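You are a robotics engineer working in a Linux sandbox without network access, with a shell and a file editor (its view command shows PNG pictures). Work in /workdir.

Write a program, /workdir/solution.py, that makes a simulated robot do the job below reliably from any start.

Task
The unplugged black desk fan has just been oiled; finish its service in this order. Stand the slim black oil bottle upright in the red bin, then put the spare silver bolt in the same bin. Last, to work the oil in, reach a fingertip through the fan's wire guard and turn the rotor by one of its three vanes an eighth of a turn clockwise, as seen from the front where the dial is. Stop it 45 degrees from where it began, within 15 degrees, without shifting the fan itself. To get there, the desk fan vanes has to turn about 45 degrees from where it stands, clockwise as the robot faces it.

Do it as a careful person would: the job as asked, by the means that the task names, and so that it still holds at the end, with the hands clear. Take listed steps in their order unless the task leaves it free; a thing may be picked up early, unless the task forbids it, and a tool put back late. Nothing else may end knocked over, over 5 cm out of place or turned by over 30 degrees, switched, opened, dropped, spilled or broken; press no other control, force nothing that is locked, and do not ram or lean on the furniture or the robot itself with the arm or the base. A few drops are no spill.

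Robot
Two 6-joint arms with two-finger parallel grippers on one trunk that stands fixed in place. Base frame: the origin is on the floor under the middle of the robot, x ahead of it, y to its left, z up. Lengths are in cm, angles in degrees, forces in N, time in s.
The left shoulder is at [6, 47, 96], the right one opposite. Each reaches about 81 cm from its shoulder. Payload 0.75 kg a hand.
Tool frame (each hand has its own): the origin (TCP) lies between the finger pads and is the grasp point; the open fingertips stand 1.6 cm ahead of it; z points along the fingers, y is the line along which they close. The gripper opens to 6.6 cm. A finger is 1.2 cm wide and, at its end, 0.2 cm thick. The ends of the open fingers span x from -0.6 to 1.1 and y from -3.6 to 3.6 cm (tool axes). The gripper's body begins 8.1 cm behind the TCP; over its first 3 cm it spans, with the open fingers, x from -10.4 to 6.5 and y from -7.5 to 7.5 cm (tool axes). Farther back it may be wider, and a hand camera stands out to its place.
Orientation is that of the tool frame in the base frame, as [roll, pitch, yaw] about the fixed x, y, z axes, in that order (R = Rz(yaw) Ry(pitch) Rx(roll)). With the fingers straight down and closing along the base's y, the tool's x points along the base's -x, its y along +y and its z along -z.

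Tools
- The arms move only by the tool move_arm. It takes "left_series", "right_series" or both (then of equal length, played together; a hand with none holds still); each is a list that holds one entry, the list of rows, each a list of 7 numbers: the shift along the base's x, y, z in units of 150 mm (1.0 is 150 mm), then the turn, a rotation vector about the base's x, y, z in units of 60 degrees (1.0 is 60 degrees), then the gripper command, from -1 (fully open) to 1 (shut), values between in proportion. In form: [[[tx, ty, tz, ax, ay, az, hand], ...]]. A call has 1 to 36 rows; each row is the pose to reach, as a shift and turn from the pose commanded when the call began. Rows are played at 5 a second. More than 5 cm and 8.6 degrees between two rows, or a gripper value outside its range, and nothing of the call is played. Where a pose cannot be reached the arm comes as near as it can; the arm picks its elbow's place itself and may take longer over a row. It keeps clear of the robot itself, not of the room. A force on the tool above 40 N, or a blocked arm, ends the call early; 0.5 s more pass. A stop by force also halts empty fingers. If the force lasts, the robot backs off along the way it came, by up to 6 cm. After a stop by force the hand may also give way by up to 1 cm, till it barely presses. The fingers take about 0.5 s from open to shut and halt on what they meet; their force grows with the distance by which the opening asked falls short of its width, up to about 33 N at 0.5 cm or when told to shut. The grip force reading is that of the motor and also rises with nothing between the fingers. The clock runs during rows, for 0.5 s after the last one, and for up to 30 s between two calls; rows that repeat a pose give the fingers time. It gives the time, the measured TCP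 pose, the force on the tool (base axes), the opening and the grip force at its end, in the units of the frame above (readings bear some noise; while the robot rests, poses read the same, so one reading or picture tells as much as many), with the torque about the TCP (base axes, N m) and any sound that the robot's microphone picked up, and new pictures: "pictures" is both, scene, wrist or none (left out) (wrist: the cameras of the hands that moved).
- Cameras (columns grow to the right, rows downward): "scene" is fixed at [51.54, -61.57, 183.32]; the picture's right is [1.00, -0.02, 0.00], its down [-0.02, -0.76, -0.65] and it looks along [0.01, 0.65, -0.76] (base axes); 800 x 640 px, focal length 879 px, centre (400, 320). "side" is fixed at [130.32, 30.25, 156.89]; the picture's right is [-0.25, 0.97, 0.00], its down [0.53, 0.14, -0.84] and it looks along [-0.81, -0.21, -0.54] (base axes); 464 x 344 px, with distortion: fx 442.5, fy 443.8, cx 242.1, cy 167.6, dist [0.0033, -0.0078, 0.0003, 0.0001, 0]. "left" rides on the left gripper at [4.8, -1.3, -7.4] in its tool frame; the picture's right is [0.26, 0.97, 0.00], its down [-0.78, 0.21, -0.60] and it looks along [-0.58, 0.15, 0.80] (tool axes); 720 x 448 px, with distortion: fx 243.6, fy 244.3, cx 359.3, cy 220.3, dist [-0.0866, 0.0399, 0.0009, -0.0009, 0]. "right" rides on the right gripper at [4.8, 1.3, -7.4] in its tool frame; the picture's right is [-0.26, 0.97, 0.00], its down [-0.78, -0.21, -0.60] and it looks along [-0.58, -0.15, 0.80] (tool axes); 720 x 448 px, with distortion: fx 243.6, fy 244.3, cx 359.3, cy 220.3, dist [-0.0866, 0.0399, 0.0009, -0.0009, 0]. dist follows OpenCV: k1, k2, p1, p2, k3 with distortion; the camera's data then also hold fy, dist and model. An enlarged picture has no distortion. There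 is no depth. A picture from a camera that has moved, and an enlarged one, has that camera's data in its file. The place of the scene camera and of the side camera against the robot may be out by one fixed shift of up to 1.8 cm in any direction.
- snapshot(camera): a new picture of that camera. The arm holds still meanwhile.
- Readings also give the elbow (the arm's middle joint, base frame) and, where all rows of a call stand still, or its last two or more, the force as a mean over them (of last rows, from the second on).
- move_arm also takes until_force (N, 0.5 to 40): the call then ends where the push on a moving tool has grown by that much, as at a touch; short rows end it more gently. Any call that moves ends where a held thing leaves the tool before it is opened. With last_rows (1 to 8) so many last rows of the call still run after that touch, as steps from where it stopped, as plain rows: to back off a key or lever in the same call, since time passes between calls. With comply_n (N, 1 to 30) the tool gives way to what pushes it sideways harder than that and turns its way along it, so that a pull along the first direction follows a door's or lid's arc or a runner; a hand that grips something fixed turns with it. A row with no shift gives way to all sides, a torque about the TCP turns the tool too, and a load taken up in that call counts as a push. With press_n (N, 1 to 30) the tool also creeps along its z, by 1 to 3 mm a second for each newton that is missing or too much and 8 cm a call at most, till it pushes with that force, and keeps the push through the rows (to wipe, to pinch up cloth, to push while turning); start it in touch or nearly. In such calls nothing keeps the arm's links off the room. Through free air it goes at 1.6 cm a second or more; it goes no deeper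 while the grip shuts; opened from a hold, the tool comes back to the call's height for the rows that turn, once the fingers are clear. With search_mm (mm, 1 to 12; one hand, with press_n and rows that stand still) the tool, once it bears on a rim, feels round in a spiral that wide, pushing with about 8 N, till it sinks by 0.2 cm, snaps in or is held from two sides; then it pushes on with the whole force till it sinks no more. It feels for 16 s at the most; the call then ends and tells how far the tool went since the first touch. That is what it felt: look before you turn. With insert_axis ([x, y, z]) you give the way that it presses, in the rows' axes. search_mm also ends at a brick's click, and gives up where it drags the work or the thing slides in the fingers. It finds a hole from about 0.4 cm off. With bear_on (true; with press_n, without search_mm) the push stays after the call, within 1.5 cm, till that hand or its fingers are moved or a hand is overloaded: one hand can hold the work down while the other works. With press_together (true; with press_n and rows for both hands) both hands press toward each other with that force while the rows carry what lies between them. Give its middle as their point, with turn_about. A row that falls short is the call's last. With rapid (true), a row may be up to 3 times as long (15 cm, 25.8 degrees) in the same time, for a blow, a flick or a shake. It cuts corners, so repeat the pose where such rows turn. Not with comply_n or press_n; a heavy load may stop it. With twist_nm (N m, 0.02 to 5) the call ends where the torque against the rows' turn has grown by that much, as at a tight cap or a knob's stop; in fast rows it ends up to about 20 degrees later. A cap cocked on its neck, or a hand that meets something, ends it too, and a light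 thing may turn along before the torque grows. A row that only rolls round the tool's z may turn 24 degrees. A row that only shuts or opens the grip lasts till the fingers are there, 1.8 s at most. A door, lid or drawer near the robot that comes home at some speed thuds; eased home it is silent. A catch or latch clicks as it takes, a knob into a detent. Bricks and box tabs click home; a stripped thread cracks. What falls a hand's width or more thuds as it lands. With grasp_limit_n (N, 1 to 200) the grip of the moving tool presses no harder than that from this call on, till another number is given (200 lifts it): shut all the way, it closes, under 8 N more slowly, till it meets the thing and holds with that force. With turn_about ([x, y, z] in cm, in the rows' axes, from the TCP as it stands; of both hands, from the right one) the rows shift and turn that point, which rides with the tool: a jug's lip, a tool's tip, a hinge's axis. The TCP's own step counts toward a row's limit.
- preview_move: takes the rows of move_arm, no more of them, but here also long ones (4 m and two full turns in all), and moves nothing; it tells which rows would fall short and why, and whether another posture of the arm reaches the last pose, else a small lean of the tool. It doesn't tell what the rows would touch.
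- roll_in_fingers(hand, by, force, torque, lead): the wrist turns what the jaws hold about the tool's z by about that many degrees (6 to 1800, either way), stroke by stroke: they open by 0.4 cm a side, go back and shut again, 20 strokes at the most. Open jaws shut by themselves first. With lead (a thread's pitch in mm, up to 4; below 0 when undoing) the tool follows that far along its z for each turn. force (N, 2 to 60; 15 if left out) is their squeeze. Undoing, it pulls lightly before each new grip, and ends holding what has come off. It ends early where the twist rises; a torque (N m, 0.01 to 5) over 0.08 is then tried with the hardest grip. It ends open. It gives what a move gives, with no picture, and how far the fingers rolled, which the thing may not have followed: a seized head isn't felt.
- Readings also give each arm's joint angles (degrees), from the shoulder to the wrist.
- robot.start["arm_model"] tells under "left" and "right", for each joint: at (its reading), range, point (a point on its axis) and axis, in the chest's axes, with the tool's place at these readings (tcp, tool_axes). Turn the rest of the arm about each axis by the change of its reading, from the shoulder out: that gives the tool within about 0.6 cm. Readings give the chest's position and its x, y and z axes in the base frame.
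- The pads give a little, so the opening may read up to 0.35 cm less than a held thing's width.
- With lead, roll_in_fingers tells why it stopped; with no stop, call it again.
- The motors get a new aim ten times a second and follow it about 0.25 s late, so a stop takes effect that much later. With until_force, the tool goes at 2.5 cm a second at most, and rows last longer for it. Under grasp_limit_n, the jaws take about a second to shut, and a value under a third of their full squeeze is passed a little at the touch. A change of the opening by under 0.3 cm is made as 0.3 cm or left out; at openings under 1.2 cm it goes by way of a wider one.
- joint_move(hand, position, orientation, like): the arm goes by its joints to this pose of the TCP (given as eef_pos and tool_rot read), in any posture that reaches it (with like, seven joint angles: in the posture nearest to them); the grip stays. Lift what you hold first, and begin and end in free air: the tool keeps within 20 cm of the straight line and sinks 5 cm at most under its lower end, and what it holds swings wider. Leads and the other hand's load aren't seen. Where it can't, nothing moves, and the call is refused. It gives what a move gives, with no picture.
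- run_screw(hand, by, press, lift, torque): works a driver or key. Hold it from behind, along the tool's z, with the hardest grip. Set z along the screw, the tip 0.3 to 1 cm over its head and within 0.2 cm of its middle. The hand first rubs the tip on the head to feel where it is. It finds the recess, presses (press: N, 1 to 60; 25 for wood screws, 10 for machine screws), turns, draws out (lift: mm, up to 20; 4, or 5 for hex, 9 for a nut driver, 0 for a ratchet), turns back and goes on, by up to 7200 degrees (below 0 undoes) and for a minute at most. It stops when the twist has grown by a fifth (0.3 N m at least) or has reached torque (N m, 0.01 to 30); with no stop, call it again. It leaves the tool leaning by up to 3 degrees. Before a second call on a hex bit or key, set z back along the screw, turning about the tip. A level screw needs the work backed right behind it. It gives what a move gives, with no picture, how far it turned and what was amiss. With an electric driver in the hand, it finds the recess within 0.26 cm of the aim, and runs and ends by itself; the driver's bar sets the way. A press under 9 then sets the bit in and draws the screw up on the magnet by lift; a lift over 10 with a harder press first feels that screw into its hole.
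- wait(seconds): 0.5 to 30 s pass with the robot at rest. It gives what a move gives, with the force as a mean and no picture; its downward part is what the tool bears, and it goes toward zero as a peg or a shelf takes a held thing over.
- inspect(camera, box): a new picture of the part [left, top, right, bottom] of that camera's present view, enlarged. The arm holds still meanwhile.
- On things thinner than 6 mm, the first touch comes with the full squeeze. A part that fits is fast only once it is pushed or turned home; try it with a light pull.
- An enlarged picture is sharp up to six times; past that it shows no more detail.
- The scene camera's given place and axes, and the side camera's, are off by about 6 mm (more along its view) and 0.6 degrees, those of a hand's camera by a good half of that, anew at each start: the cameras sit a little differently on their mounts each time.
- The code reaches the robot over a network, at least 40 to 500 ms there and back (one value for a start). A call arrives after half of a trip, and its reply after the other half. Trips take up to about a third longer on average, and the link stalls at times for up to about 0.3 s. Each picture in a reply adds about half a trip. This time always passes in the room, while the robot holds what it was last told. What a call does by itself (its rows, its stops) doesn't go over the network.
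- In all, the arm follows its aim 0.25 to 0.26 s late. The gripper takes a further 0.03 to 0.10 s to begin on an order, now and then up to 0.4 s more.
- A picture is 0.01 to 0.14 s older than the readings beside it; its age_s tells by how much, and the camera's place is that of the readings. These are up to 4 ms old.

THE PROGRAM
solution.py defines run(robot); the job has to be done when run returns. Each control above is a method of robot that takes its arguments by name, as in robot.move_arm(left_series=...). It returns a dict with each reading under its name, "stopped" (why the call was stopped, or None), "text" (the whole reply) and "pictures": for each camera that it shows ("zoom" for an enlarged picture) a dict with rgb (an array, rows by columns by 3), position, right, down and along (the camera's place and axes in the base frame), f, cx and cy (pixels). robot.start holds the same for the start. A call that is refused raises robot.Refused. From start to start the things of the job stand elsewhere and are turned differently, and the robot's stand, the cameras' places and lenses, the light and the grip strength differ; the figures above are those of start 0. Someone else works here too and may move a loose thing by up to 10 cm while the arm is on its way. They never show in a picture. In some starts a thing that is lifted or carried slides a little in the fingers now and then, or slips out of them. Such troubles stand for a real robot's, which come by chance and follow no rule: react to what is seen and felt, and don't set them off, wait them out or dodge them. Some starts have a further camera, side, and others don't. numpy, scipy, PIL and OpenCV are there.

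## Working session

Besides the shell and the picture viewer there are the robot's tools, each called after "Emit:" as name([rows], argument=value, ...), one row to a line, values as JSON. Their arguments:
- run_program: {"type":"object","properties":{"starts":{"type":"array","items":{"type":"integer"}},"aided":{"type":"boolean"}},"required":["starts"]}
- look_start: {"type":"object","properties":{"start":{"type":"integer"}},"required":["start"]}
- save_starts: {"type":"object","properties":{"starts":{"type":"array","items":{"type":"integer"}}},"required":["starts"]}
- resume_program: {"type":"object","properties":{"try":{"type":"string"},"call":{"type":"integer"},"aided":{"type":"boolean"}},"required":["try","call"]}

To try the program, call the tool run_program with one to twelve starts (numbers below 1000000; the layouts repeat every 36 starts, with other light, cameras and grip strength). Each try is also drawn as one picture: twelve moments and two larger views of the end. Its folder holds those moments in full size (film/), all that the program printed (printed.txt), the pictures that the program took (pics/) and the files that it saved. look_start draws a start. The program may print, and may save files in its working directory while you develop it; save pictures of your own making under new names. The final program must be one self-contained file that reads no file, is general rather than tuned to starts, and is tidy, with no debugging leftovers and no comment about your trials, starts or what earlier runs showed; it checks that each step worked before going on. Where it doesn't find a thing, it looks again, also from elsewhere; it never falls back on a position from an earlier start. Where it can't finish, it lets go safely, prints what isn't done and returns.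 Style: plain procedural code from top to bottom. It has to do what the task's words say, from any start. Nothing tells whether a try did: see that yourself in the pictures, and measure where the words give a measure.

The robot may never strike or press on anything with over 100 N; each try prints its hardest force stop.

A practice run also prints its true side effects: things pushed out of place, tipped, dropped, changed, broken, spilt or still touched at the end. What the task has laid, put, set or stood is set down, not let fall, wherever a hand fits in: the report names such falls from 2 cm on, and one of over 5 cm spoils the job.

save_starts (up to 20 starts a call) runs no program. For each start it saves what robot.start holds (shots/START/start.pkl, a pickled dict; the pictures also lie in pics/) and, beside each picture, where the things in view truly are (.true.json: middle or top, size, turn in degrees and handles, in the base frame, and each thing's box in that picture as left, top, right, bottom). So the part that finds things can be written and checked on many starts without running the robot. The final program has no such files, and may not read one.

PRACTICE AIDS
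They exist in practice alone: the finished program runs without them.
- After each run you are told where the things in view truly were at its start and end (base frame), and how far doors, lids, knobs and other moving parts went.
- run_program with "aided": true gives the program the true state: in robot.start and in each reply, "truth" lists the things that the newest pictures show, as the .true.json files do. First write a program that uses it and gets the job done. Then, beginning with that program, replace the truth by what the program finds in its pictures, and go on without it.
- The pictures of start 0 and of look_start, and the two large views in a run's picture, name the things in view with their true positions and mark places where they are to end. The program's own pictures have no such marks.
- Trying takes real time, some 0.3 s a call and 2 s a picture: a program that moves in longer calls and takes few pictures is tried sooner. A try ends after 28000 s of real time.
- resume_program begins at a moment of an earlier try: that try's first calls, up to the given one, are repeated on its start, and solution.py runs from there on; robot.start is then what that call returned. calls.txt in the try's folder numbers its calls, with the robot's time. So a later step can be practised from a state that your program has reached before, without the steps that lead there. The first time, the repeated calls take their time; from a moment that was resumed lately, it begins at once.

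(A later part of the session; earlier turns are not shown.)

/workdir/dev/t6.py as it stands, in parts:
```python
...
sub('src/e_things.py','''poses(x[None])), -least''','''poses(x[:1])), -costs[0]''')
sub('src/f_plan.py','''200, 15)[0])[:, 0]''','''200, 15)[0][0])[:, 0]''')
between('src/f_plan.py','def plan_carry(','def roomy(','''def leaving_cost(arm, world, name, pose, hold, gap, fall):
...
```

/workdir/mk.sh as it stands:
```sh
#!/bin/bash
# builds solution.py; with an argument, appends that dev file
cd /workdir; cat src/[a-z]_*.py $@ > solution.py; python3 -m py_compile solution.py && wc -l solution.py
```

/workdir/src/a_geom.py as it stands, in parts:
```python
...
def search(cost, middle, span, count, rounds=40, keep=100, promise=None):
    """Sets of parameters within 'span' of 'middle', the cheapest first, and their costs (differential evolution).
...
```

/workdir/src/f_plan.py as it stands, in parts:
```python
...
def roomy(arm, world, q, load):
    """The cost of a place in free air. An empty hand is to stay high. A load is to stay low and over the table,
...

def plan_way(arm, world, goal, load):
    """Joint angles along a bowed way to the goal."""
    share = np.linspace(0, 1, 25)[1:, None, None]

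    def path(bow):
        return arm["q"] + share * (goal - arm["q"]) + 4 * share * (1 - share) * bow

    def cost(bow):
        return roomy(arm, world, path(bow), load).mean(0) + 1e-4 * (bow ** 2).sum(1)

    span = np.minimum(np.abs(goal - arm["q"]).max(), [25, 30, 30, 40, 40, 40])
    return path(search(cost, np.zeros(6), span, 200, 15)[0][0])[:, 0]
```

```bash
cd /workdir; cat src/g_look.py src/h_true.py src/i_carry.py
```

```text
# ---------------------------------------------------------------- looking and travelling

SEEN = {"bin": 0.3, "foot": 0.09, "bottle": 0.25, "bolt": 0.25}  # The least score at which a thing counts as seen.

# Places from which a hand camera surveys the table: position, heading, tilt and spin. The first is the arm's rest.
LOOKOUTS = {"left": [(38, 19, 115, -35, 26, 0), (52, 17, 111, -35, 42, 160), (45, 3, 112, -48, 20, 0)],
            "right": [(38, -19, 113, 15, 34, 0), (47, -20, 109, 30, 45, -160), (42, -34, 112, 25, 15, 0)]}


def travel(robot, arm, world, goal, load=None):
    """Go round the things to a posture. With a load it goes in legs, and ends if the load gives way in the fingers."""
    width = arm["width"]
    for _ in range(3):
        for leg in np.array_split(plan_way(arm, world, goal, load), 3 if load else 1):
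            ran = play(robot, arm, leg)
            if load and abs(arm["width"] - width) > 0.5:
                return False
            if not ran:
                break
        if ran:
            return True
    return False


def stand_off(robot, arm, world, place):
    """Take the open hand to a lookout."""
    goal = inverse(arm, np.array(place[:3], float), about(Z, place[3]) @ about(Y, 180 - place[4]) @ about(Z, place[5]))
    if np.abs(goal - arm["q"]).max() > 4:
        travel(robot, arm, world, goal)
    if arm["opening"] < OPEN:
        play(robot, arm, [arm["q"]], opening=OPEN, hold=2)


def fixed_views(robot, shifts):
    """New pictures of the fixed cameras, each with the shift that brings it into line with the arms."""
    return [{**carried(robot.snapshot(camera=camera)["pictures"][camera], shift, np.eye(3)), "name": camera}
            for camera, shift in shifts.items()]


def near(reach, yaw):
    """The span in which to search for a thing that rests on the table."""
    return reach, 0.3, yaw, 0.3


def on_table(name, pose):
    (p, R), height = levelled(name, pose)
    return np.r_[p[:2], TABLE + height], np.eye(3) if name == "foot" else R


def agreed_fit(views, world, name):
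    """Fit a thing in each view. The pose on which the fits agree, and their joint score.
    The fixed cameras are brought into line by the bin, so its place is taken from the first view that shows it well."""
    fits = [(pose, score) for pose, score in (refit(view, world, name, near(3.5, 12)) for view in views) if score > 0]
    if not fits:
        return None, 0
    places, scores = np.array([pose[0] for pose, _ in fits]), np.array([score for _, score in fits])
    groups = scores * (norm(places - places[:, None]) < (5 if name == "bin" else 1.8))
    weights = groups[np.argmax(groups.sum(1))]
    p, R = fits[np.argmax(weights > weights.sum() / (len(views) + 2))][0]
    return (p if name == "bin" else np.average(places, 0, weights), R), weights.sum()


def likelihood(world, name, pose, last):
    """Things mostly stay where they last were, and seldom leave the bin."""
    if last is None:
        return 1
    if norm(pose[0] - last[0]) < 2:
        return 1.4
    return 0.6 if in_bin({**world, name: last}, name) and not in_bin({**world, name: pose}, name) else 1


def find(views, world, name, last=None):
    """Look for a thing all over the table; the pose that the views together support best, or None."""
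    guesses = {"bin": [(0, np.eye(3), 180, 6000)],
               "foot": [(0, np.eye(3), 1, 3000)],
               "bolt": [(0.85, LYING, 180, 20000)],
               "bottle": [(STANDING, np.eye(3), 1, 6000), (1.75, LYING, 180, 8000)]}[name]
    candidates = []
    for view in views:
        for height, R, yaw, count in guesses:
            guess = np.array([62, -5, TABLE + height]), R
            candidates.append(fit_thing(unhidden(view, world, name), name, guess, near((16, 38), yaw), count))
        if last is not None:
            candidates.append(refit(view, {**world, name: on_table(name, last)}, name, near(4, 20)))
        if name == "bolt" and "bin" in world:
            inside = {**world, name: (world["bin"][0] + 1.1 * Z, LYING)}
            candidates.append(refit(view, inside, name, near(7, 180), 4000))
    best, most, tried = None, SEEN[name], []
    for pose, score in sorted(candidates, key=lambda candidate: -candidate[1]):
        if score < 0.03 or any(norm(pose[0] - p) < 3 for p in tried):
            continue
        tried.append(pose[0])
        for flip in (0, 180) if name in RODS and pose[1][2, 2] < 0.7 else (0,):
            fit, support = agreed_fit(views, {**world, name: (pose[0], about(Z, flip) @ pose[1])}, name)
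            if support and support * likelihood(world, name, fit, last) > most:
                best, most = fit, support * likelihood(world, name, fit, last)
    return best and on_table(name, best)


def locate(views, world, shifts):
    """The things that the views show. The bin serves to bring the fixed cameras into line with the first view."""
    found = {}
    for name in ("bin", "foot", "bottle", "bolt"):
        pose = find(views, found, name, world.get(name))
        if pose is not None:
            found[name] = pose
        for k, view in enumerate(views):
            if pose is not None and name == "bin" and "name" in view:
                fit, score = refit(view, found, name, near(4, 12))
                shift = (pose[0] - fit[0]) * (score > 0.35)
                views[k], shifts[view["name"]] = carried(view, shift, np.eye(3)), shifts[view["name"]] + shift
    return found


def survey(robot, arms, shifts, world):
    """Find the things anew with all cameras. While one is missing, look from other places as well.
    A bolt that was laid in the bin and shows nowhere else lies hidden behind the wall or the bottle."""
    views = []
    for k in range(3):
        for hand, arm in arms.items():
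            stand_off(robot, arm, world, LOOKOUTS[hand][k])
        views = [look(robot, arm) for arm in arms.values()] + (views or fixed_views(robot, shifts))
        found = locate(views, world, shifts)
        world.update(found)
        if len(found) == 4:
            break
    for hand, arm in arms.items():
        stand_off(robot, arm, world, LOOKOUTS[hand][0])
    for name in set(world) - set(found) - ({"bolt"} if in_bin(world, "bolt") else set()):
        del world[name]


# ---------------------------------------------------------------- calibrating the arms on the fan's guard
# The errors are nine for each arm (six joints and the shoulder's place) and three for the fan (x, y and its turn).

ERROR_SIZES = np.array([2, 0.5, 0.5, 5, 2.5, 3, 1, 0.6, 1] * 2 + [4, 4, 3])
ARM_ERRORS = {"left": slice(0, 9), "right": slice(9, 18)}

# Places from which a hand camera looks at the guard, in unlike postures. Headings count from the way to the fan.
GUARD_VIEWS = {"left": [(32, 3, 108, 45, 85, 70), (46, 4, 124, 25, 85, -150), (47, 2, 123, -5, 75, 10),
                        (46, 6, 105, -50, 65, -65), (46, 4, 110, -55, 100, -90)],
               "right": [(47, -23, 113, 20, 25, 15), (47, -47, 112, 15, 70, 115), (47, -19, 120, 65, 90, 95),
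                         (47, -33, 124, -35, 85, 145), (46, -14, 109, -10, 90, 125)]}


def expected_guard(sight, errors):
    """The guard's pose in the tool frame, if the readings have these errors."""
    error = errors[ARM_ERRORS[sight["arm"]["hand"]]]
    p, R = linkage(sight["arm"], sight["q"] + error[:6])[2:]
    return (sight["rim"] + errors[18:] * [1, 1, 0] - p - error[6:]) @ R, R.T @ about(Z, errors[20])


def misfit(sight, errors, with_roll=True):
    """How far the guard is seen from where it is expected, in units of the usual scatter."""
    p, R = expected_guard(sight, errors)
    twist = turn_vector(R.T @ sight["guard"][1])
    return np.r_[(sight["guard"][0] - p) / 0.2, with_roll * wrap(twist[0], WIRE_PITCH) / 0.8, twist[1:] / 1.2]


def explain_sights(sights):
    """The errors that account for the sights of the guard, or None if too few of them agree."""
    def residuals(x, chosen, with_roll):
        return np.concatenate([misfit(sights[k], x, with_roll) for k in chosen] + [x / ERROR_SIZES])

    errors, agreed = 0 * ERROR_SIZES, []
    for pivot_share in (1, 0, 0.5, 1):
        for k, sight in enumerate(sights):
            if k not in agreed:
                guess = expected_guard(sight, errors)
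                pivot = guess[0] + pivot_share * (sight["view"]["position"] - guess[0])
                guard, score = find_guard(sight["view"], guess, pivot)
                if score > sight["score"]:
                    sight.update(guard=guard, score=score)
        clear = [k for k, sight in enumerate(sights) if sight["score"] > 0.3]
        for with_roll, loss in ((False, "soft_l1"), (True, "cauchy")):
            errors = least_squares(residuals, errors, loss=loss, f_scale=2, args=(clear, with_roll)).x
        agreed = [k for k in clear if norm(misfit(sights[k], errors)) < 6]
        if len(agreed) == len(sights):
            break
    hands = [sights[k]["arm"]["hand"] for k in agreed]
    return errors if min(map(hands.count, ARM_ERRORS)) >= 3 else None


def calibrate_arms(robot, arms, world):
    """Correct both arms' readings, so that they and the fan agree. False if the guard was not seen well enough."""
    rim, sights = world["foot"][0] + FOOT_TO_RIM, []
    for hand, arm in arms.items():
        for x, y, z, facing, tilt, spin in GUARD_VIEWS[hand]:
            stand_off(robot, arm, world, (x, y, z, facing + angle(rim[1] - y, rim[0] - x), tilt, spin))
            sights.append(dict(view=take_picture(robot, arm), q=arm["q"], arm=arm, rim=rim, score=0))
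        stand_off(robot, arm, world, LOOKOUTS[hand][0])
    errors = explain_sights(sights)
    if errors is None:
        return False
    for hand, arm in arms.items():
        joints, shift = np.split(errors[ARM_ERRORS[hand]], [6])
        arm.update(offset=joints, shift=shift, shoulder=arm["shoulder"] + shift,
                   q=arm["q"] + joints, aim=arm["aim"] + joints)
        arm["pose"] = linkage(arm, arm["q"])[2:]
    return True


# ---------------------------------------------------------------- bottle and bolt

def holding(arm, name):
    low, high = RODS[name]["widths"]
    return low < arm["width"] < high


def touch_down(robot, arm, pose, low):
    """Creep down toward a height over a pose. Returns the height at which the hand is held up, or None."""
    heights, stops, held_up = [arm["pose"][0][2] - pose[0][2]], 0, False
    for aim in np.linspace(heights[0], low, int(abs(heights[0] - low) / 0.4) + 2)[1:]:
        stops += not play(robot, arm, [inverse(arm, *raised(pose, aim))], learn=0)
        heights.append(arm["pose"][0][2] - pose[0][2])
        held_up = stops > 1 or (heights[-1] > aim + 1 and heights[-3:][0] - heights[-1] < 0.25)
        if held_up:
            break
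    play(robot, arm, [arm["q"]], learn=0, ease=True)
    return heights[-1] if held_up else None


def pinch_low(robot, arm, pose):
    """Narrow the fingers at a pose on the table. A leaning hand sinks meanwhile, to keep its lower fingertip down."""
    width = arm["width"]
    for opening, final in ((2.2, 2.2), (1.5, 0.8)):
        sink = 0.45 + abs(pose[1][2, 1]) * (width - final) / 2
        play(robot, arm, [inverse(arm, *raised(pose, -sink))], opening=opening, hold=1, learn=0)


def let_go(robot, arm, name):
    """Open a little and draw back."""
    play(robot, arm, [arm["q"]], opening=max(arm["opening"], RODS[name]["opening"][0]), hold=3, learn=0)
    pose = arm["pose"]
    move(robot, arm, backed(name, pose, 4), step=0.7, learn=0)
    move(robot, arm, backed(name, pose, 12), step=1.5)


def held_pose(arm, hold):
    p, R = arm["pose"]
    side = unit(np.cross(Y, hold[1]))
    return p + R @ hold[0], R @ np.column_stack([side, np.cross(hold[1], side), hold[1]])


def hold_of(arm, pose):
    """The hold on a thing at a pose, once the fingers have centred it."""
    p, R = arm["pose"]
    return R.T @ (pose[0] - p) * [1, 0, 1], unit(R.T @ pose[1][:, 2] * [1, 0, 1])


def route(plan):
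    return plan["name"], plan["arm"]["hand"], plan["partner"] and plan["partner"]["hand"]


def choose_plan(arms, world, name, tried):
    """The best way to the bin: straight there, or by way of a spot on the table if both legs are then easier."""
    def burden(plan):
        return plan["cost"] + tried.count(route(plan))

    hinders = hindrance(arms, world, name)
    plans = [plan_carry(arm, world, name, hinders=hinders) for arm in arms.values()]
    for arm, partner, limit in (("right", "left", RODS[name]["easy"]), ("left", "left", 5), ("left", "right", 6)):
        if min(map(burden, plans)) > limit:
            relay = plan_carry(arms[arm], world, name, arms[partner])
            onward = plan_carry(arms[partner], {**world, name: relay["rest"]}, name, hinders=hinders)
            plans.append({**relay, "cost": max(relay["cost"], onward["cost"]) + 0.3})
    return min((plan for plan in plans if plan["cost"] < BLOCKED), key=burden, default=None)


def still_there(robot, arm, world, name):
    """Find a thing more exactly with the hand's camera. False if it does not show where it was."""
    pose, score = refit(look(robot, arm), world, name, near(2.5, 20), 1500, shaded=True)
    if score < RODS[name]["near"] or norm(pose[0] - world[name][0]) > 2:
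        return False
    world[name] = on_table(name, pose)
    return True


def pick_up(robot, plan, world, name, confirmed):
    """Close in on a thing look by look, grip it and lift it. Returns the load, or None.
    A thing whose place two surveys have 'confirmed' is taken even if the hand's own camera misses it."""
    arm, rod = plan["arm"], RODS[name]

    def grip_pose():
        return taking(arm, name, world[name][0], world[name][1][:, 2], *plan["grip"])[0]

    far, close = rod["looks"]
    arrived = travel(robot, arm, world, inverse(arm, *backed(name, grip_pose(), far)))
    if not (arrived and (still_there(robot, arm, world, name) or confirmed)):
        return None
    ready = (move(robot, arm, backed(name, grip_pose(), close), step=1.2, opening=rod["opening"][1])
             and (still_there(robot, arm, world, name) or confirmed)
             and move(robot, arm, backed(name, grip_pose(), 2), step=0.7))
    if ready and name == "bolt":
        height = touch_down(robot, arm, grip_pose(), -2) or 0
        ready = height < 0.7 + abs(arm["pose"][1][2, 1]) * arm["width"] / 2
        if ready:
            pinch_low(robot, arm, raised(grip_pose(), height))
    elif ready:
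        ready = move(robot, arm, grip_pose(), step=0.5)
    if ready:
        load = dict(name=name, hold=hold_of(arm, world[name]))
        play(robot, arm, [arm["q"]], opening=0, hold=3, learn=0)
        if holding(arm, name):
            move(robot, arm, raised(arm["pose"], 3), step=0.7, learn=0)
        if holding(arm, name):
            return load
    let_go(robot, arm, name)
    return None


def watch(robot, arms, shifts, arm):
    """What the other hand's camera and the fixed ones see of a hand at work."""
    return [look(robot, other) for other in arms.values() if other is not arm] + fixed_views(robot, shifts)


def bin_moved(views, shifts, world):
    """Whether the bin now stands elsewhere; if so, its new pose is noted."""
    pose = find(views, {}, "bin", world["bin"])
    if pose is None:
        return False
    swing = wrap(turn_vector(pose[1] @ world["bin"][1].T)[2], 180)
    if norm(pose[0] - world["bin"][0]) < 1.2 and abs(swing) < 7:
        return False
    world.update(locate(views, world, shifts))
    return True


def still_held(robot, arm, load):
    """Whether the load is still in the fingers. A bottle that has slid down to its cap is noted as hanging that low."""
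    name, axis = load["name"], load["hold"][1]
    if not holding(arm, name):
        take_reading(arm, robot.wait(seconds=1))
    if name == "bottle" and 0.5 < arm["width"] < RODS[name]["widths"][0]:
        load["hold"] = RODS[name]["grip"] - 5.6 * axis, axis
    return arm["width"] > 0.5


def put_down(robot, arms, shifts, plan, world, load):
    """Carry the load to its spot and set it down. If the bin will not take it, it goes on the table."""
    arm, name = plan["arm"], load["name"]
    for partner in [plan["partner"]] * 4 + [arm] * 2:
        world.pop(name, None)
        plan = plan_carry(arm, world, name, partner, load["hold"], hindrance(arms, world, name))
        if plan["cost"] > BLOCKED and partner is not arm:
            continue
        spot = plan["spot"]
        over = raised(spot, 4 if partner else RODS[name]["above"] - plan["gap"])
        there = travel(robot, arm, world, inverse(arm, *over), load)
        if not still_held(robot, arm, load):
            return
        if not there or partner is None and bin_moved(watch(robot, arms, shifts, arm), shifts, world):
            continue
        height = touch_down(robot, arm, spot, -3 if name == "bottle" or partner else -1)
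        if height is None or height < min(2.5, LONGEST_FALL - plan["fall"]) or partner:
            break
        move(robot, arm, over, step=0.8, learn=0)
    else:
        touch_down(robot, arm, arm["pose"], -15)
    world[name] = held_pose(arm, load["hold"])
    let_go(robot, arm, name)


def is_put_away(world, name):
    return in_bin(world, name) and (name == "bolt" or world[name][1][2, 2] > 0.9)


def fill_bin(robot, arms, shifts, world):
    """Bring first the bottle, then the bolt into the bin, and see after each carry how the things stand."""
    tried, last_seen = [], np.zeros(3)
    while True:
        survey(robot, arms, shifts, world)
        name = "bolt" if is_put_away(world, "bottle") else "bottle"
        if is_put_away(world, name):
            return
        for needed, words in (("bin", "red bin"), ("foot", "fan"), (name, name)):
            if needed not in world:
                raise Trouble("no camera shows the " + words)
        if len(tried) == 16:
            raise Trouble("the %s is still not in the bin after many tries" % name)
        plan = choose_plan(arms, world, name, tried)
        if plan is None:
            raise Trouble("neither arm has room to bring the %s to the bin" % name)
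        tried.append(route(plan))
        confirmed, last_seen = norm(world[name][0] - last_seen) < 1, world[name][0]
        load = pick_up(robot, plan, world, name, confirmed)
        if load is not None:
            put_down(robot, arms, shifts, plan, world, load)
```

```bash
cd /workdir; cat src/j_rotor.py src/z_run.py; cat dev/s25.py; cat dev/trace.py
```

```text
# ---------------------------------------------------------------- the rotor
# One finger of the open hand goes in flat through the guard's shoulder, between its front and its rim.

TIP = np.array([0.37, 3.37, 1.61])
FINGER = np.array([0, -sind(14.7), cosd(14.7)])
ACROSS = np.cross(FINGER, X)
DEEP, SHALLOW = 2.55, 2.15  # The fingertip eases out as it sweeps, so that it does not bear on the vane's slope.
WANTED = 45
# Angles from a vane's middle at which the finger goes in and at which it pushes: clockwise on the vane's slope,
# and anticlockwise against its edge.
ONWARD, BACK = (12, -11), (-42, -36)


def upright(fan):
    """The fan's pose without the roll about its shaft, which the like wires leave open."""
    return fan[0], fan[1] @ about(X, -angle(fan[1][2, 1], fan[1][2, 2]))


def reaching(fan, a, depth):
    """The tool pose that has the fingertip 'depth' inside the guard at angle a, in the middle of the slightly
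    twelve-sided gap. The wrist trails: clear of the table low down, and within reach high up."""
    p, frame = upright(fan)
    gap = -2.77 * X + (11.76 + 0.12 * cosd(12 * a)) * outward(a)
    x, z = -outward(a + 90), unit(X - outward(a))
    R = np.column_stack([x, np.cross(z, x), z]) @ about(ACROSS, np.interp(a, (-50, 0, 12, 36), (15, 0, 0, -25)))
    return p + frame @ (gap + R @ (depth * FINGER - TIP)), frame @ R


def face_fan(robot, arms, shifts, world):
    """Look at the fan from the front. Returns its pose and the angle of a vane."""
    for offset, facing in (((-31, -4, 1.5), 15), ((-34, -9, -3), 25), ((-28, 3, 5), 0)):
        if "foot" in world:
            guess = world["foot"][0] + FOOT_TO_RIM
            stand_off(robot, arms["right"], world, (*(guess + offset), facing, 34, 0))
            view = look(robot, arms["right"])
            fan, score = find_guard(view, (guess, np.eye(3)), guess)
            vane, contrast = vane_angle(view, upright(fan))
            if score > 0.25 and contrast > 0.25:
                return fan, vane
        survey(robot, arms, shifts, world)
    raise Trouble("the fan's guard and vanes cannot be made out")


def track_guard(robot, arm, fan, depth):
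    """The fan's pose in a new picture of the hand, searched the wider the farther the finger still is from it."""
    view, tip = look(robot, arm), arm["pose"][0] + arm["pose"][1] @ TIP
    if depth < -2:
        return fit_guard(view, fan, tip, (2, 0.7), (6, 3, 2, 1.3), 300)
    return fit_guard(view, fan, tip, (0.8, 0.25), (3, 2, 1.3), 30)


def shortfall(arm, goal):
    """How far the fingertip is from where a tool pose would have it, in that pose's axes."""
    return (goal[0] - arm["pose"][0] - arm["pose"][1] @ TIP) @ goal[1] + TIP


def stroke(robot, arm, world, fan, first, last):
    """Put the fingertip through the guard at one angle, sweep it to another, and draw it out backwards.
    It is steered clear of the gap's walls, and never forced much deeper than it has got."""
    sense = np.sign(last - first)
    way = [(first, depth) for depth in (-3, -1.3, 0, 1)] + [(first + 2 * sense, 1.8)]
    way += list(np.linspace((first + 4 * sense, DEEP), (last, SHALLOW), int(abs(last - first) / 6) + 2))
    a, depth, steer = first, -7, 0
    ran = (travel(robot, arm, world, inverse(arm, *reaching(fan, a, -14)))
           and move(robot, arm, reaching(fan, a, depth), step=1))
    for next_a, next_depth in way:
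        found, score = track_guard(robot, arm, fan, depth) if ran else (fan, 0)
        if score < 0.2:
            break
        if depth > 2:
            next_depth = min(next_depth, depth + 0.3 - shortfall(arm, reaching(found, a, depth)) @ FINGER)
        fan, a, depth = found, next_a, next_depth
        p, R = goal = reaching(fan, a, depth)
        ran = move(robot, arm, (p + steer * R @ ACROSS, R), step=1 if depth < 1.5 else 0.5, learn=0.7 * (depth < 0.5))
        ran = ran and (depth < -2 or shortfall(arm, goal) @ FINGER < 0.7)
        if depth > 0.5:
            steer = np.clip(steer + 0.6 * shortfall(arm, goal) @ ACROSS, -0.4, 0.4)
    for out, back in ((1.6, 4), (0.8, 5), (-1, 5), (-4, 8), (-12, 12)):
        if out < depth:
            found, score = track_guard(robot, arm, fan, depth) if depth > 0 else (fan, 0)
            fan, a, depth = found if score > 0.2 else fan, a - sense * min(back, abs(a - first)), out
            move(robot, arm, reaching(fan, a, depth), step=0.5 if depth > -2 else 1.5, learn=0)


def turn_rotor(robot, arms, shifts, world):
    """Turn the rotor clockwise, with further strokes if the view from the front shows that it fell short or ran on."""
    before, start = face_fan(robot, arms, shifts, world)
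    arm, fan, turned = arms["right"], before, 0
    for _ in range(5):
        enter, push = ONWARD if turned < WANTED else BACK
        strokes = [(vane - turned + enter, vane - WANTED + push) for vane in start + np.array([-120, 0, 120])]
        costs = [max(strain(arm, without(world, "foot"), inverse(arm, *reaching(fan, a, depth)), OPEN)
                     for a, depth in ((first, -14), (first, DEEP), (last, SHALLOW))) for first, last in strokes]
        if min(costs) > BLOCKED:
            break
        stroke(robot, arm, world, fan, *strokes[np.argmin(costs)])
        fan, now = face_fan(robot, arms, shifts, world)
        turned = wrap(start - now - WANTED, 120) + WANTED
        if abs(turned - WANTED) < 10:
            break
    if abs(turned - WANTED) > 13:
        raise Trouble("the rotor has turned by %.0f degrees" % turned)
    if norm(fan[0] - before[0]) > 1.5:
        raise Trouble("the fan has shifted")
    return turned


# ---------------------------------------------------------------- the job

def get_ready(robot, arms, shifts, world):
    """Find the hand cameras' places and the fan, and calibrate the arms on it."""
    pictures = robot.start["pictures"]
    for hand, arm in arms.items():
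        find_mount(arm, pictures[hand])
    world.update(locate([{**pictures[camera], "name": camera} for camera in shifts], world, shifts))
    for _ in range(3):
        if "foot" in world and calibrate_arms(robot, arms, world):
            return
        survey(robot, arms, shifts, world)
    raise Trouble("the fan's guard cannot be made out")


def give_up(robot, arms, world, reason):
    """Say what is left to do, and set down whatever a hand still holds."""
    steps = ["the %s into the bin" % name for name in RODS if not is_put_away(world, name)] + ["the rotor's turn"]
    print("Not done: %s; %s." % (", ".join(steps), reason))
    for arm in arms.values():
        if arm["opening"] == 0 and arm["width"] > 0.5:
            touch_down(robot, arm, arm["pose"], -15)
            let_go(robot, arm, "bottle" if holding(arm, "bottle") else "bolt")


def run(robot):
    arms = {hand: make_arm(robot.start, hand) for hand in ("left", "right")}
    shifts = {camera: np.zeros(3) for camera in ("scene", "side") if camera in robot.start["pictures"]}
    world = {}
    try:
        get_ready(robot, arms, shifts, world)
        fill_bin(robot, arms, shifts, world)
        turned = turn_rotor(robot, arms, shifts, world)
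        print("Done: bottle and bolt are in the bin, and the rotor has turned by %.0f degrees." % turned)
    except (Trouble, robot.Refused) as trouble:
        give_up(robot, arms, world, trouble)
from sim import *
import glob
P=[(f[10:-4],)+c for f in sorted(glob.glob('/tmp/ways_*.pkl')) for c in pickle.load(open(f,'rb'))]
def variant(power,two,count,rounds,n=25):
    def pw(arm, world, goal, load):
        share = np.linspace(0, 1, n)[1:, None, None]
        def path(bow):
            if not two: return arm["q"] + share * (goal - arm["q"]) + 4 * share * (1 - share) * bow
            return arm["q"] + share * (goal - arm["q"]) + 8*share*(1-share)*((1-share)**2*bow[...,:6]+share**2*bow[...,6:])
        def cost(bow):
            return (roomy(arm, world, path(bow), load)**power).mean(0)**(1/power) + 1e-4/(1+two) * (bow ** 2).sum(1)
        span = np.tile(np.minimum(np.abs(goal - arm["q"]).max(), [25, 30, 30, 40, 40, 40]),1+two)
        return path(search(cost, 0*span, span, count, rounds)[0][0])[:, 0]
    return pw
for v in eval(sys.argv[1]):
    pw=variant(*v); t=time.time(); out=[]; H=[]; LEN=[]; TI=[]
    for i,arm,W,goal,load,tag in P:
        if tag=='home': continue
        path=pw(arm,W,goal,load); dense=np.concatenate([np.linspace(a,b,4) for a,b in zip([arm['q']]+list(path),path)])
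        r=rooms(arm,W,dense,arm['width'],load); e=rooms(arm,W,dense[[0,-1]],arm['width'],load)
        out+=['%s%s %s %.1f(%.1f)'%(i,tag[0],k,r[k],e[k]) for k in r if k!='joint' and r[k]<min(1.6,e[k]-.2)]
        p,R=linkage(arm,dense)[2:]; LEN.append(np.abs(np.diff(dense,axis=0)).max(1).sum())
        if load: H.append((p+R@load['hold'][0])[:,2].max()-TABLE)
        if load and load['name']=='bottle': TI.append(np.degrees(np.arccos((R@load['hold'][1])[:,2].min())))
    print(v,'%.1fs'%((time.time()-t)/len(LEN)),'high %.1f %.1f'%(np.mean(H),max(H)),'len %.0f'%np.mean(LEN),'tilt %.0f %.0f'%(np.mean(TI),max(TI)),', '.join(out),flush=True)


# ================= dev tracing (not part of the solution)
import pickle, time, functools, traceback
np.set_printoptions(precision=1, suppress=True, linewidth=220)
LOG = []; STATE = dict(truth=None, calls=0, t=0, arms={}, world={}, load=None, tag='', reply=None)
def _tr(name):
    key = {'foot': 'vanes'}.get(name, name)
    c = [t for t in STATE['truth'] or [] if key in t['name'] and 'centre' in t and ('rework' in t['name'] or name != 'bin')]
    return c[0] if c else None
def _err(name, pose):
    t = _tr(name)
    if t is None: return '%s' % pose[0]
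    c = np.array(t['centre']) + {'bin': [0, 0, -3], 'foot': [3.6, 0, -26.5]}.get(name, 0)
    return '%s d%s' % (pose[0], pose[0] - c)
OUT = []; T0 = time.time()
def say(*a): OUT.append(' '.join(map(str, ('[%d %.0fs]' % (STATE['calls'], STATE['t']),) + a)))
class Spy:
    def __init__(s, r): s.r = r; s.start = r.start; s.Refused = r.Refused; STATE['truth'] = r.start.get('truth')
    def __getattr__(s, k):
        def f(*a, **kw):
            rep = getattr(s.r, k)(*a, **kw); STATE['calls'] += 1; STATE['t'] = rep.get('time_s', STATE['t'])
            STATE['pics'] = STATE.get('pics', 0) + len(rep.get('pictures') or {})
            if k == 'move_arm': STATE['reply'] = rep
            if rep.get('truth'): STATE['truth'] = rep['truth']
            if rep.get('stopped') or 'out of reach' in rep['text']: say('STOP', rep.get('stopped'), rep['text'][:160].replace('\n', ' '))
            for line in rep['text'].split('\n'):
                if 'sound' in line.lower() or 'heard' in line.lower(): say('SOUND', line[:120])
            return rep
        return f
def _keep(tag, view, **kw):
    v = {k: x for k, x in view.items() if k != 'colours'}
    v['rgb'] = cv2.imencode('.png', v['rgb'])[1]
    arms = {h: {k: a[k] for k in ('q', 'pose', 'width', 'shoulder', 'offset', 'shift')} for h, a in STATE['arms'].items()}
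    LOG.append(dict(tag=tag, call=STATE['calls'], view=v, truth=STATE['truth'], arms=arms, world=dict(STATE['world']), load=STATE['load'] and dict(STATE['load']), **kw))
def _wrap(name, after=None, before=None):
    if name not in globals(): return
    f = globals()[name]
    def g(*a, **k):
        pre = before(*a, **k) if before else None
        r = f(*a, **k)
        if after: after(r, pre, *a, **k)
        return r
    globals()[name] = g
def _tag(name): return lambda *a, **k: STATE.update(tag=name)
for _n in ('survey', 'still_there', 'watch', 'face_fan', 'track_guard'): _wrap(_n, before=_tag(_n))
_wrap('get_ready', before=lambda robot, arms, shifts, world: STATE.update(arms=arms, world=world))
_wrap('look', lambda r, pre, robot, arm: _keep(STATE['tag'], r, hand=arm['hand']))
_wrap('fixed_views', lambda r, pre, *a: [_keep(STATE['tag'], v) for v in r])
def _explain(r, pre, sights):
    for g in sights: _keep('guard', g['view'], hand=g['arm']['hand'], q=g['q'], rim=g['rim'], guard=g.get('guard'), score=g['score'])
    say('CAL', *['%d(%.0f)' % (100 * g['score'], norm(misfit(g, r)) if r is not None and 'guard' in g else -1) for g in sights], r, r is not None and _err('foot', (sights[0]['rim'] + r[18:] * [1, 1, 0] - FOOT_TO_RIM,)))
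_wrap('explain_sights', _explain)
_scores = []
_wrap('refit', lambda r, pre, v, w, n, *a, **k: _scores.append('%.2f' % r[1]))
def _find(r, pre, views, w, n, last=None):
    if r: _scores.clear(); [refit(v, {**w, n: r}, n, near(2 + 2 * (n == 'bin'), 12), 200) for v in views]
    say(' find', n, r and _err(n, r), '' if not r or n == 'foot' else 'yaw %.0f' % angle(*r[1][1::-1, 0 if r[1][2, 2] > .7 else 2]), 'LYING' * bool(r and n == 'bottle' and r[1][2, 2] < .7), *_scores[-len(views):]); _scores.clear()
_wrap('find', _find)
_wrap('still_there', lambda r, pre, robot, arm, w, n: say(' still', n, r, _err(n, w[n]), 'moved', w[n][0] - pre[0], _scores[-1]), lambda robot, arm, w, n: w[n])
_wrap('plan_carry', lambda r, pre, arm, w, n, *a, **k: say(' plan', n, arm['hand'], 'relay' if r['partner'] else 'direct', '%.2f' % r['cost'], 'grip', r['grip'], 'rest', r['rest'][0], 'gap %.1f fall %.1f slope %.0f' % (r['gap'], r['fall'], np.degrees(np.arccos(-r['spot'][1][2, 2])))) if r['cost'] < BLOCKED or len(a) > 1 else 0)
def _tips(arm): return placed(np.array([(x, s * arm['width'] / 2, 1.61) for x in (.86, -.11) for s in (1, -1)]), *arm['pose'])[:, 2].min()
_wrap('touch_down', lambda r, pre, robot, arm, pose, *a: say(' touch', r and round(r, 2), 'off', arm['pose'][0] - pose[0], 'tips z %.2f' % _tips(arm), STATE['reply'][arm['hand'] + '_wrist_force'], 'w', arm['width']))
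_wrap('pinch_low', lambda r, pre, robot, arm, pose: say(' pinch', arm['pose'][0] - pre, 'tips z %.2f' % _tips(arm), 'roll %.2f' % arm['pose'][1][2, 1], 'w', arm['width']), lambda robot, arm, pose: arm['pose'][0])
def _picked(r, pre, robot, plan, w, n, conf):
    STATE['load'] = r and {**r, 'hand': plan['arm']['hand']}
    say('PICK', n, plan['arm']['hand'], '>' * bool(plan['partner']), 'conf' * bool(conf), r and (r['hold'][0], 'ax %.0f' % angle(r['hold'][1][2], r['hold'][1][0])), 'w', plan['arm']['width'])
_wrap('pick_up', _picked)
def _watched(r, pre, robot, arms, shifts, arm):
    L = STATE['load']; say(' watch', _err(L['name'], held_pose(arm, L['hold'])), 'tilt', (_tr(L['name']) or {}).get('tilt'), 'w', arm['width'])
_wrap('watch', _watched)
_wrap('put_down', lambda r, pre, robot, arms, shifts, plan, w, l: (say('PUT', l['name'], w.get(l['name'], [None])[0], 'w', plan['arm']['width']), STATE.update(load=None)))
def _track(r, pre, robot, arm, fan, depth):
    t = _tr('foot') or {}; p, R = arm['pose']; Q = (p + R @ TIP - r[0][0]) @ upright(r[0])[1]; LOG[-1].update(fan0=fan, fan=r[0], depth=depth)
    say(' guard d%.1f sc %.2f tip x %.2f r %.2f a %.1f jump %.2f' % (depth, r[1], Q[0], norm(Q[1:]), angle(Q[2], -Q[1]), norm((p + R @ TIP - fan[0]) @ upright(fan)[1] - Q)), 'true', t.get('pivot'), t.get('axis'), t.get('now'))
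_wrap('track_guard', _track)
def _face(r, pre, *a):
    LOG[-1].update(fan=r[0]); say('FACE', r[0][0], turn_vector(r[0][1]), 'vane', r[1], 'true', (_tr('foot') or {}).get('now'))
_wrap('face_fan', _face)
_run = run
def run(robot):
    try: _run(Spy(robot))
    except Exception: print(traceback.format_exc())
    finally: pickle.dump(LOG, open('log.pkl', 'wb')); open('trace.txt', 'w').write('\n'.join(OUT) + '\n'); print('wall %.0f cpu %.0f pics %d' % (time.time() - T0, time.process_time(), STATE.get('pics', 0)))
```

```bash
cd /workdir/dev; ls /tmp/ways_*.pkl | wc -l; (timeout 550 python3 s25.py "[(3,0,200,15,25),(3,0,200,25,37),(5,0,200,25,37)]" > /tmp/a.txt &  timeout 550 python3 s25.py "[(3,1,400,40,37)]" > /tmp/b.txt; wait); cat /tmp/a.txt /tmp/b.txt
```

```text
12
(3, 0, 200, 15, 25) 0.4s high 13.7 23.3 len 71 tilt 4 9 1005c bin 1.2(2.8), 20c bin 0.7(2.5), 29c bottle 1.1(2.1), 8c bin 0.6(2.2)
(3, 0, 200, 25, 37) 0.9s high 13.6 23.0 len 71 tilt 4 7 1005c bin 1.4(2.8), 20c bin 0.5(2.5), 29c bottle 1.1(2.1), 8c bin 0.5(2.2)
(5, 0, 200, 25, 37) 0.9s high 14.4 24.0 len 71 tilt 3 7 15c bin 1.2(3.6), 20c bin 0.8(2.5), 8c bin 1.5(2.2)
(3, 1, 400, 40, 37) 1.4s high 12.8 21.0 len 73 tilt 6 13 1005c bin 1.5(2.8), 20c bin 1.2(2.5), 29c bottle -0.5(2.1)
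```

```bash
cd /workdir/dev; (timeout 550 python3 s25.py "[(8,0,200,25,37),(5,0,200,15,37)]" > /tmp/a.txt &  timeout 550 python3 s25.py "[(6,1,400,40,49),(6,0,300,30,49)]" > /tmp/b.txt; wait); cat /tmp/a.txt /tmp/b.txt; cat sim.py
```

```text
(8, 0, 200, 25, 37) 0.9s high 15.1 24.5 len 70 tilt 3 6 15c bin 0.8(3.6), 20c bin 1.0(2.5), 8c bin 1.5(2.2)
(5, 0, 200, 15, 37) 0.6s high 14.4 23.9 len 71 tilt 4 7 15c bin 1.1(3.6), 20c bin 1.0(2.5), 8c bin 1.4(2.2)
(6, 1, 400, 40, 49) 1.9s high 14.0 23.8 len 72 tilt 5 8 
(6, 0, 300, 30, 49) 1.3s high 14.6 24.1 len 70 tilt 3 7 15c bin 1.0(3.6), 20c bin 0.9(2.5), 8c bin 1.5(2.2)
"""offline check of the carry paths: ideal arms, true world. sim.py first last"""
from env import *
DUMP=[]
def tworld(i):
    L=lay.layout(i%20); c=lambda n:np.array(L[n]['centre'])
    W=dict(bin=(np.r_[c('bin')[:2],TABLE],about(Z,L['bin']['yaw'])),foot=(c('fan')-FOOT_TO_RIM,np.eye(3)),bottle=(c('bottle'),np.eye(3)),
           bolt=(np.r_[c('bolt')[:2],TABLE+.85],about(Z,L['bolt']['yaw'])@LYING))
    if 20<=i<30:
        fy,bo,bi,bl={20:(-20,(53.4,-8.4),(63.8,6.1,142),(59.5,-25.3,88)),21:(-20,(56.7,-4.7),(67.2,7.1,93),(57.2,-22.4,-15)),22:(-20,(54,-5),(58.2,19.8,107),(57.3,-25.6,114)),23:(-15,(55.3,-.1),(56.1,16.4,-34),(55.8,-17.2,-154)),24:(-20,(51.6,-14.8),(55.7,5.2,78),(50,-25.1,179)),25:(-20,(52.6,-2.7),(61.2,10.9,155),(57.2,-11.2,-152)),26:(-25,(55,-10.5),(54.7,4.9,143),(57,-17.8,4)),27:(-20,(53.8,-10.4),(61.5,17.9,8),(52.6,-19.3,-44)),28:(-20,(55.7,-5.1),(61.2,20.4,-131),(54.6,-28.7,-42)),29:(-25,(53.2,-13.3),(55.3,3.4,-6),(50.7,-21.8,-1))}[i]
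        return dict(bin=(np.r_[bi[:2],TABLE],about(Z,bi[2])),foot=(np.array([69.3,fy,111.5])-FOOT_TO_RIM,np.eye(3)),bottle=(np.r_[bo,91.5],np.eye(3)),bolt=(np.r_[bl[:2],85.85],about(Z,bl[2])@LYING))
    if i>=20:
        r=np.random.default_rng(i); fy=W['foot'][0][1]
        while True:
            W['bin']=(np.array([r.uniform(55,66) if i<1000 else r.uniform(63,70),fy+(r.uniform(24.5,41) if i<1000 else r.uniform(19,32)),TABLE]),about(Z,r.uniform(-180,180)))
            W['bottle']=(np.array([r.uniform(50,62),fy+r.uniform(0,21),TABLE+STANDING]),np.eye(3))
            W['bolt']=(np.array([r.uniform(50.4,59),fy+r.uniform(-10,8),TABLE+.85]),about(Z,r.uniform(-180,180))@LYING)
            if distance('bin',W['bin'],W['foot'][0])>11 and placed(BIN_HULL,*W['bin'])[:,0].min()>TABLE_FRONT and distance('bin',W['bin'],W['bottle'][0]-4*Z)>4.5 and not in_bin(W,'bottle') and min(norm((W[n][0]-W['foot'][0])[:2]) for n in('bottle','bolt'))>14.5 and norm((W['bolt'][0]-W['bottle'][0])[:2])>5.2: break
    return W
def rooms(arm,world,q,opening,load):
    G=strain.__globals__
    got=[]; old=G['tight']
    def spy(room): got.append(np.min(room)); return old(room)
    G['tight']=spy; strain(arm,world,q,opening,load); G['tight']=old
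    names=['joint','table','hand','cart']+[n for n in('foot','bin','bottle','bolt') if n in world]
    sc=dict(joint=9,table=.8,hand=.7,cart=.7,foot=1.3,bin=.8,bottle=1,bolt=.7)
    return {n:g*sc[n] for n,g in zip(names,got)}
def go(arm,world,goal,load,tag):
    DUMP.append((dict(arm),dict(world),goal,load,tag)); path=plan_way(arm,world,goal,load); dense=np.concatenate([np.linspace(a,b,4) for a,b in zip([arm['q']]+list(path),path)])
    r=rooms(arm,world,dense,arm['width'],load); p,R=linkage(arm,dense)[2:]
    s=' '.join('%s %.1f'%(k,v) for k,v in r.items() if v<(2 if k=='joint' else 1.8 if not(load and k=='table') else 1))
    if load and load['name']=='bottle':
        tilt=np.degrees(np.arccos((R@load['hold'][1])[:,2].min())); s+=' tilt %.0f'%tilt*int(tilt>25)
    if load:
        m=p+R@load['hold'][0]; s+=' x %.0f'%m[:,0].min()*int(m[:,0].min()<49.5); s+=' high %.0f'%(m[:,2].max()-TABLE)*int(m[:,2].max()>TABLE+20)
    d=np.abs(goal-arm['q']).max()
    at(arm,goal); return ' [%s %.0f%s]'%(tag,d,' '*bool(s)+s) if s or d>200 and load else ''
def at(arm,q): arm['q']=q; arm['pose']=linkage(arm,q)[2:]
def rest(arm):
    pl=LOOKOUTS[arm['hand']][0]; return inverse(arm,np.array(pl[:3],float),about(Z,pl[3])@about(Y,180-pl[4])@about(Z,pl[5]))
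def play_out(i,W=None):
    W=W or tworld(i); s=lay.start(0); arms={h:make_arm(s,h) for h in('left','right')}; out=[]; tried=[]
    for a in arms.values(): at(a,rest(a))
    for _ in range(7):
        name='bolt' if is_put_away(W,'bottle') else 'bottle'
        if is_put_away(W,name): break
        plan=choose_plan(arms,W,name,tried)
        if plan is None: out.append('NOPLAN '+name); break
        tried.append(route(plan)); arm=plan['arm']; rod=RODS[name]
        pose,hold=taking(arm,name,W[name][0],W[name][1][:,2],*plan['grip']); t='%s:%s%s %.1f a%.1f'%(name[:4],arm['hand'][0],'>'*bool(plan['partner']),plan['cost'],plan['grip'][0])
        arm['width']=arm['opening']=OPEN
        t+=go(arm,W,inverse(arm,*backed(name,pose,rod['looks'][0])),None,'to')
        at(arm,inverse(arm,*raised(pose,3))); arm['width']=3.3 if name=='bottle' else .84; arm['opening']=0; del W[name]
        load=dict(name=name,hold=hold); partner=plan['partner']
        plan=plan_carry(arm,W,name,partner,hold,hindrance(arms,W,name)); t+=' / %.1f'%plan['cost']
        spot=plan['spot']; t+=' f%.1f'%plan['fall']*int(plan['fall']>1.5)
        t+=go(arm,W,inverse(arm,*raised(spot,rod['above']-plan['gap'] if partner is None else 4)),load,'carry')
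        if partner is None and name=='bolt': t+=' b%.1f'%rooms(arm,W,inverse(arm,*spot),2.4,load)['bottle']
        if partner is None and name=='bottle': t+=' @%.0f,%.0f'%tuple((plan['rest'][0]-W['bin'][0])[:2])
        at(arm,inverse(arm,*spot)); W[name]=plan['rest']
        arm['width']=arm['opening']=rod['opening'][0]; at(arm,inverse(arm,*backed(name,spot,12)))
        t+=go(arm,W,rest(arm),None,'home'); out.append(t)
    print(i,W['bin'][0][:2].round(),'%.0f'%(angle(*W['bin'][1][1::-1,0])%180),'f%.0f'%W['foot'][0][1],' | '.join(out),flush=True)
if __name__=='__main__':
    for i in (eval(sys.argv[1]) if len(sys.argv)==2 else range(int(sys.argv[1]),int(sys.argv[2]))):
        DUMP.clear(); play_out(i); pickle.dump(DUMP,open('/tmp/ways_%d.pkl'%i,'wb'))
```

```bash
cd /workdir; python3 - <<'E'
s=open('src/f_plan.py').read()
i=s.index('def plan_way')
s=s[:i]+'''def plan_way(arm, world, goal, load):
    """Joint angles along a way to the goal that bows out, early and late, so as to ease its tightest places."""
    share = np.linspace(0, 1, 49)[1:, None, None]

    def path(bows):
        bow = (1 - share) ** 2 * bows[:, :6] + share ** 2 * bows[:, 6:]
        return arm["q"] + share * (goal - arm["q"]) + 8 * share * (1 - share) * bow

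    def cost(bows):
        return (roomy(arm, world, path(bows), load) ** 6).mean(0) ** (1 / 6) + 5e-5 * (bows ** 2).sum(1)

    span = np.minimum(np.abs(goal - arm["q"]).max(), [25, 30, 30, 40, 40, 40] * 2)
    return path(search(cost, np.zeros(12), span, 400, 40)[0][:1])[1::2, 0]


'''
open('src/f_plan.py','w').write(s)
E
tail -c 300 src/f_plan.py | cat -A | tail -5; head -3 src/g_look.py
cd dev; (timeout 560 python3 sim.py "[21,8,20,29,1005]" > /tmp/a.txt &  timeout 560 python3 sim.py "[13,14,15,26,3]" > /tmp/b.txt; wait); cat /tmp/a.txt /tmp/b.txt
```

```text
$
    span = np.minimum(np.abs(goal - arm["q"]).max(), [25, 30, 30, 40, 40, 40] * 2)$
    return path(search(cost, np.zeros(12), span, 400, 40)[0][:1])[1::2, 0]$
$
$
# ---------------------------------------------------------------- looking and travelling

SEEN = {"bin": 0.3, "foot": 0.09, "bottle": 0.25, "bolt": 0.25}  # The least score at which a thing counts as seen.
21 [67.  7.] 93 f-20 bott:l 2.1 a0.6 / 1.5 @2,2 | bolt:r> 3.2 a-1.2 / 0.8 | bolt:l 2.9 a-1.2 / 2.2 f2.1 b3.8
8 [60.  5.] 5 f-20 bott:r 0.9 a0.7 / 0.6 @-2,-4 | bolt:r> 2.6 a-1.0 / 1.2 | bolt:l 2.2 a-1.2 / 1.6 f2.0 [carry 113  high 20] b3.0
20 [64.  6.] 142 f-20 bott:r 1.5 a0.4 / 1.2 [carry 59 foot 1.3] @-1,-6 | bolt:r> 3.4 a-1.2 [to 106 foot 0.7] / 1.1 | bolt:l 2.4 a-1.2 / 1.9 f2.2 b5.1
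29 [55.  3.] 174 f-25 bott:r 0.7 a0.3 / 0.6 @1,-5 | bolt:r 2.9 a-1.2 / 2.7 f2.1 [carry 171  high 23] b1.5
1005 [64.  6.] 103 f-25 bott:r 1.7 a0.5 / 1.4 @-5,-4 | bolt:r> 2.8 a-1.0 / 1.0 | bolt:l 2.5 a-1.2 / 1.9 f2.1 [carry 118  high 20] b3.1
13 [61.  5.] 102 f-20 bott:r 1.5 a0.4 / 1.3 @-4,-4 | bolt:r> 3.1 a0.2 / 1.4 | bolt:l 2.7 a-1.2 / 1.9 f2.1 [carry 119  high 21] b2.7
14 [66.  9.] 93 f-20 bott:l 1.1 a0.7 / 0.7 @4,3 [home 100 cart 1.5] | bolt:r> 2.1 a-1.2 / 0.9 | bolt:l 1.8 a-0.6 / 1.3 [carry 58 joint 1.8] b3.2
15 [63. 15.] 3 f-15 bott:r> 1.3 a-0.3 / 0.4 | bott:l 1.0 a-0.1 / 0.8 @2,-3 | bolt:r> 1.9 a-1.2 / 0.8 | bolt:l 1.6 a0.6 / 1.5 b1.6
26 [55.  5.] 143 f-25 bott:r 1.0 a-0.3 / 0.9 @-2,-4 | bolt:r> 3.2 a-1.2 / 2.4 | bolt:l 2.9 a-1.2 [to 49 hand 1.8] / 1.0 [carry 60  high 21] b3.5
3 [57. 13.] 113 f-25 bott:r> 1.4 a-0.3 / 0.5 | bott:l 1.1 a0.7 / 0.6 @5,1 | bolt:r> 1.8 a-0.8 / 1.2 | bolt:l 1.5 a-1.2 / 0.7 b2.7
```

```bash
cd /workdir; ./mk.sh dev/trace.py; awk 'length>120' src/*.py | wc -l; rm -rf old/src_032; cp -r src old/src_032
```

```text
1428 solution.py
0
```

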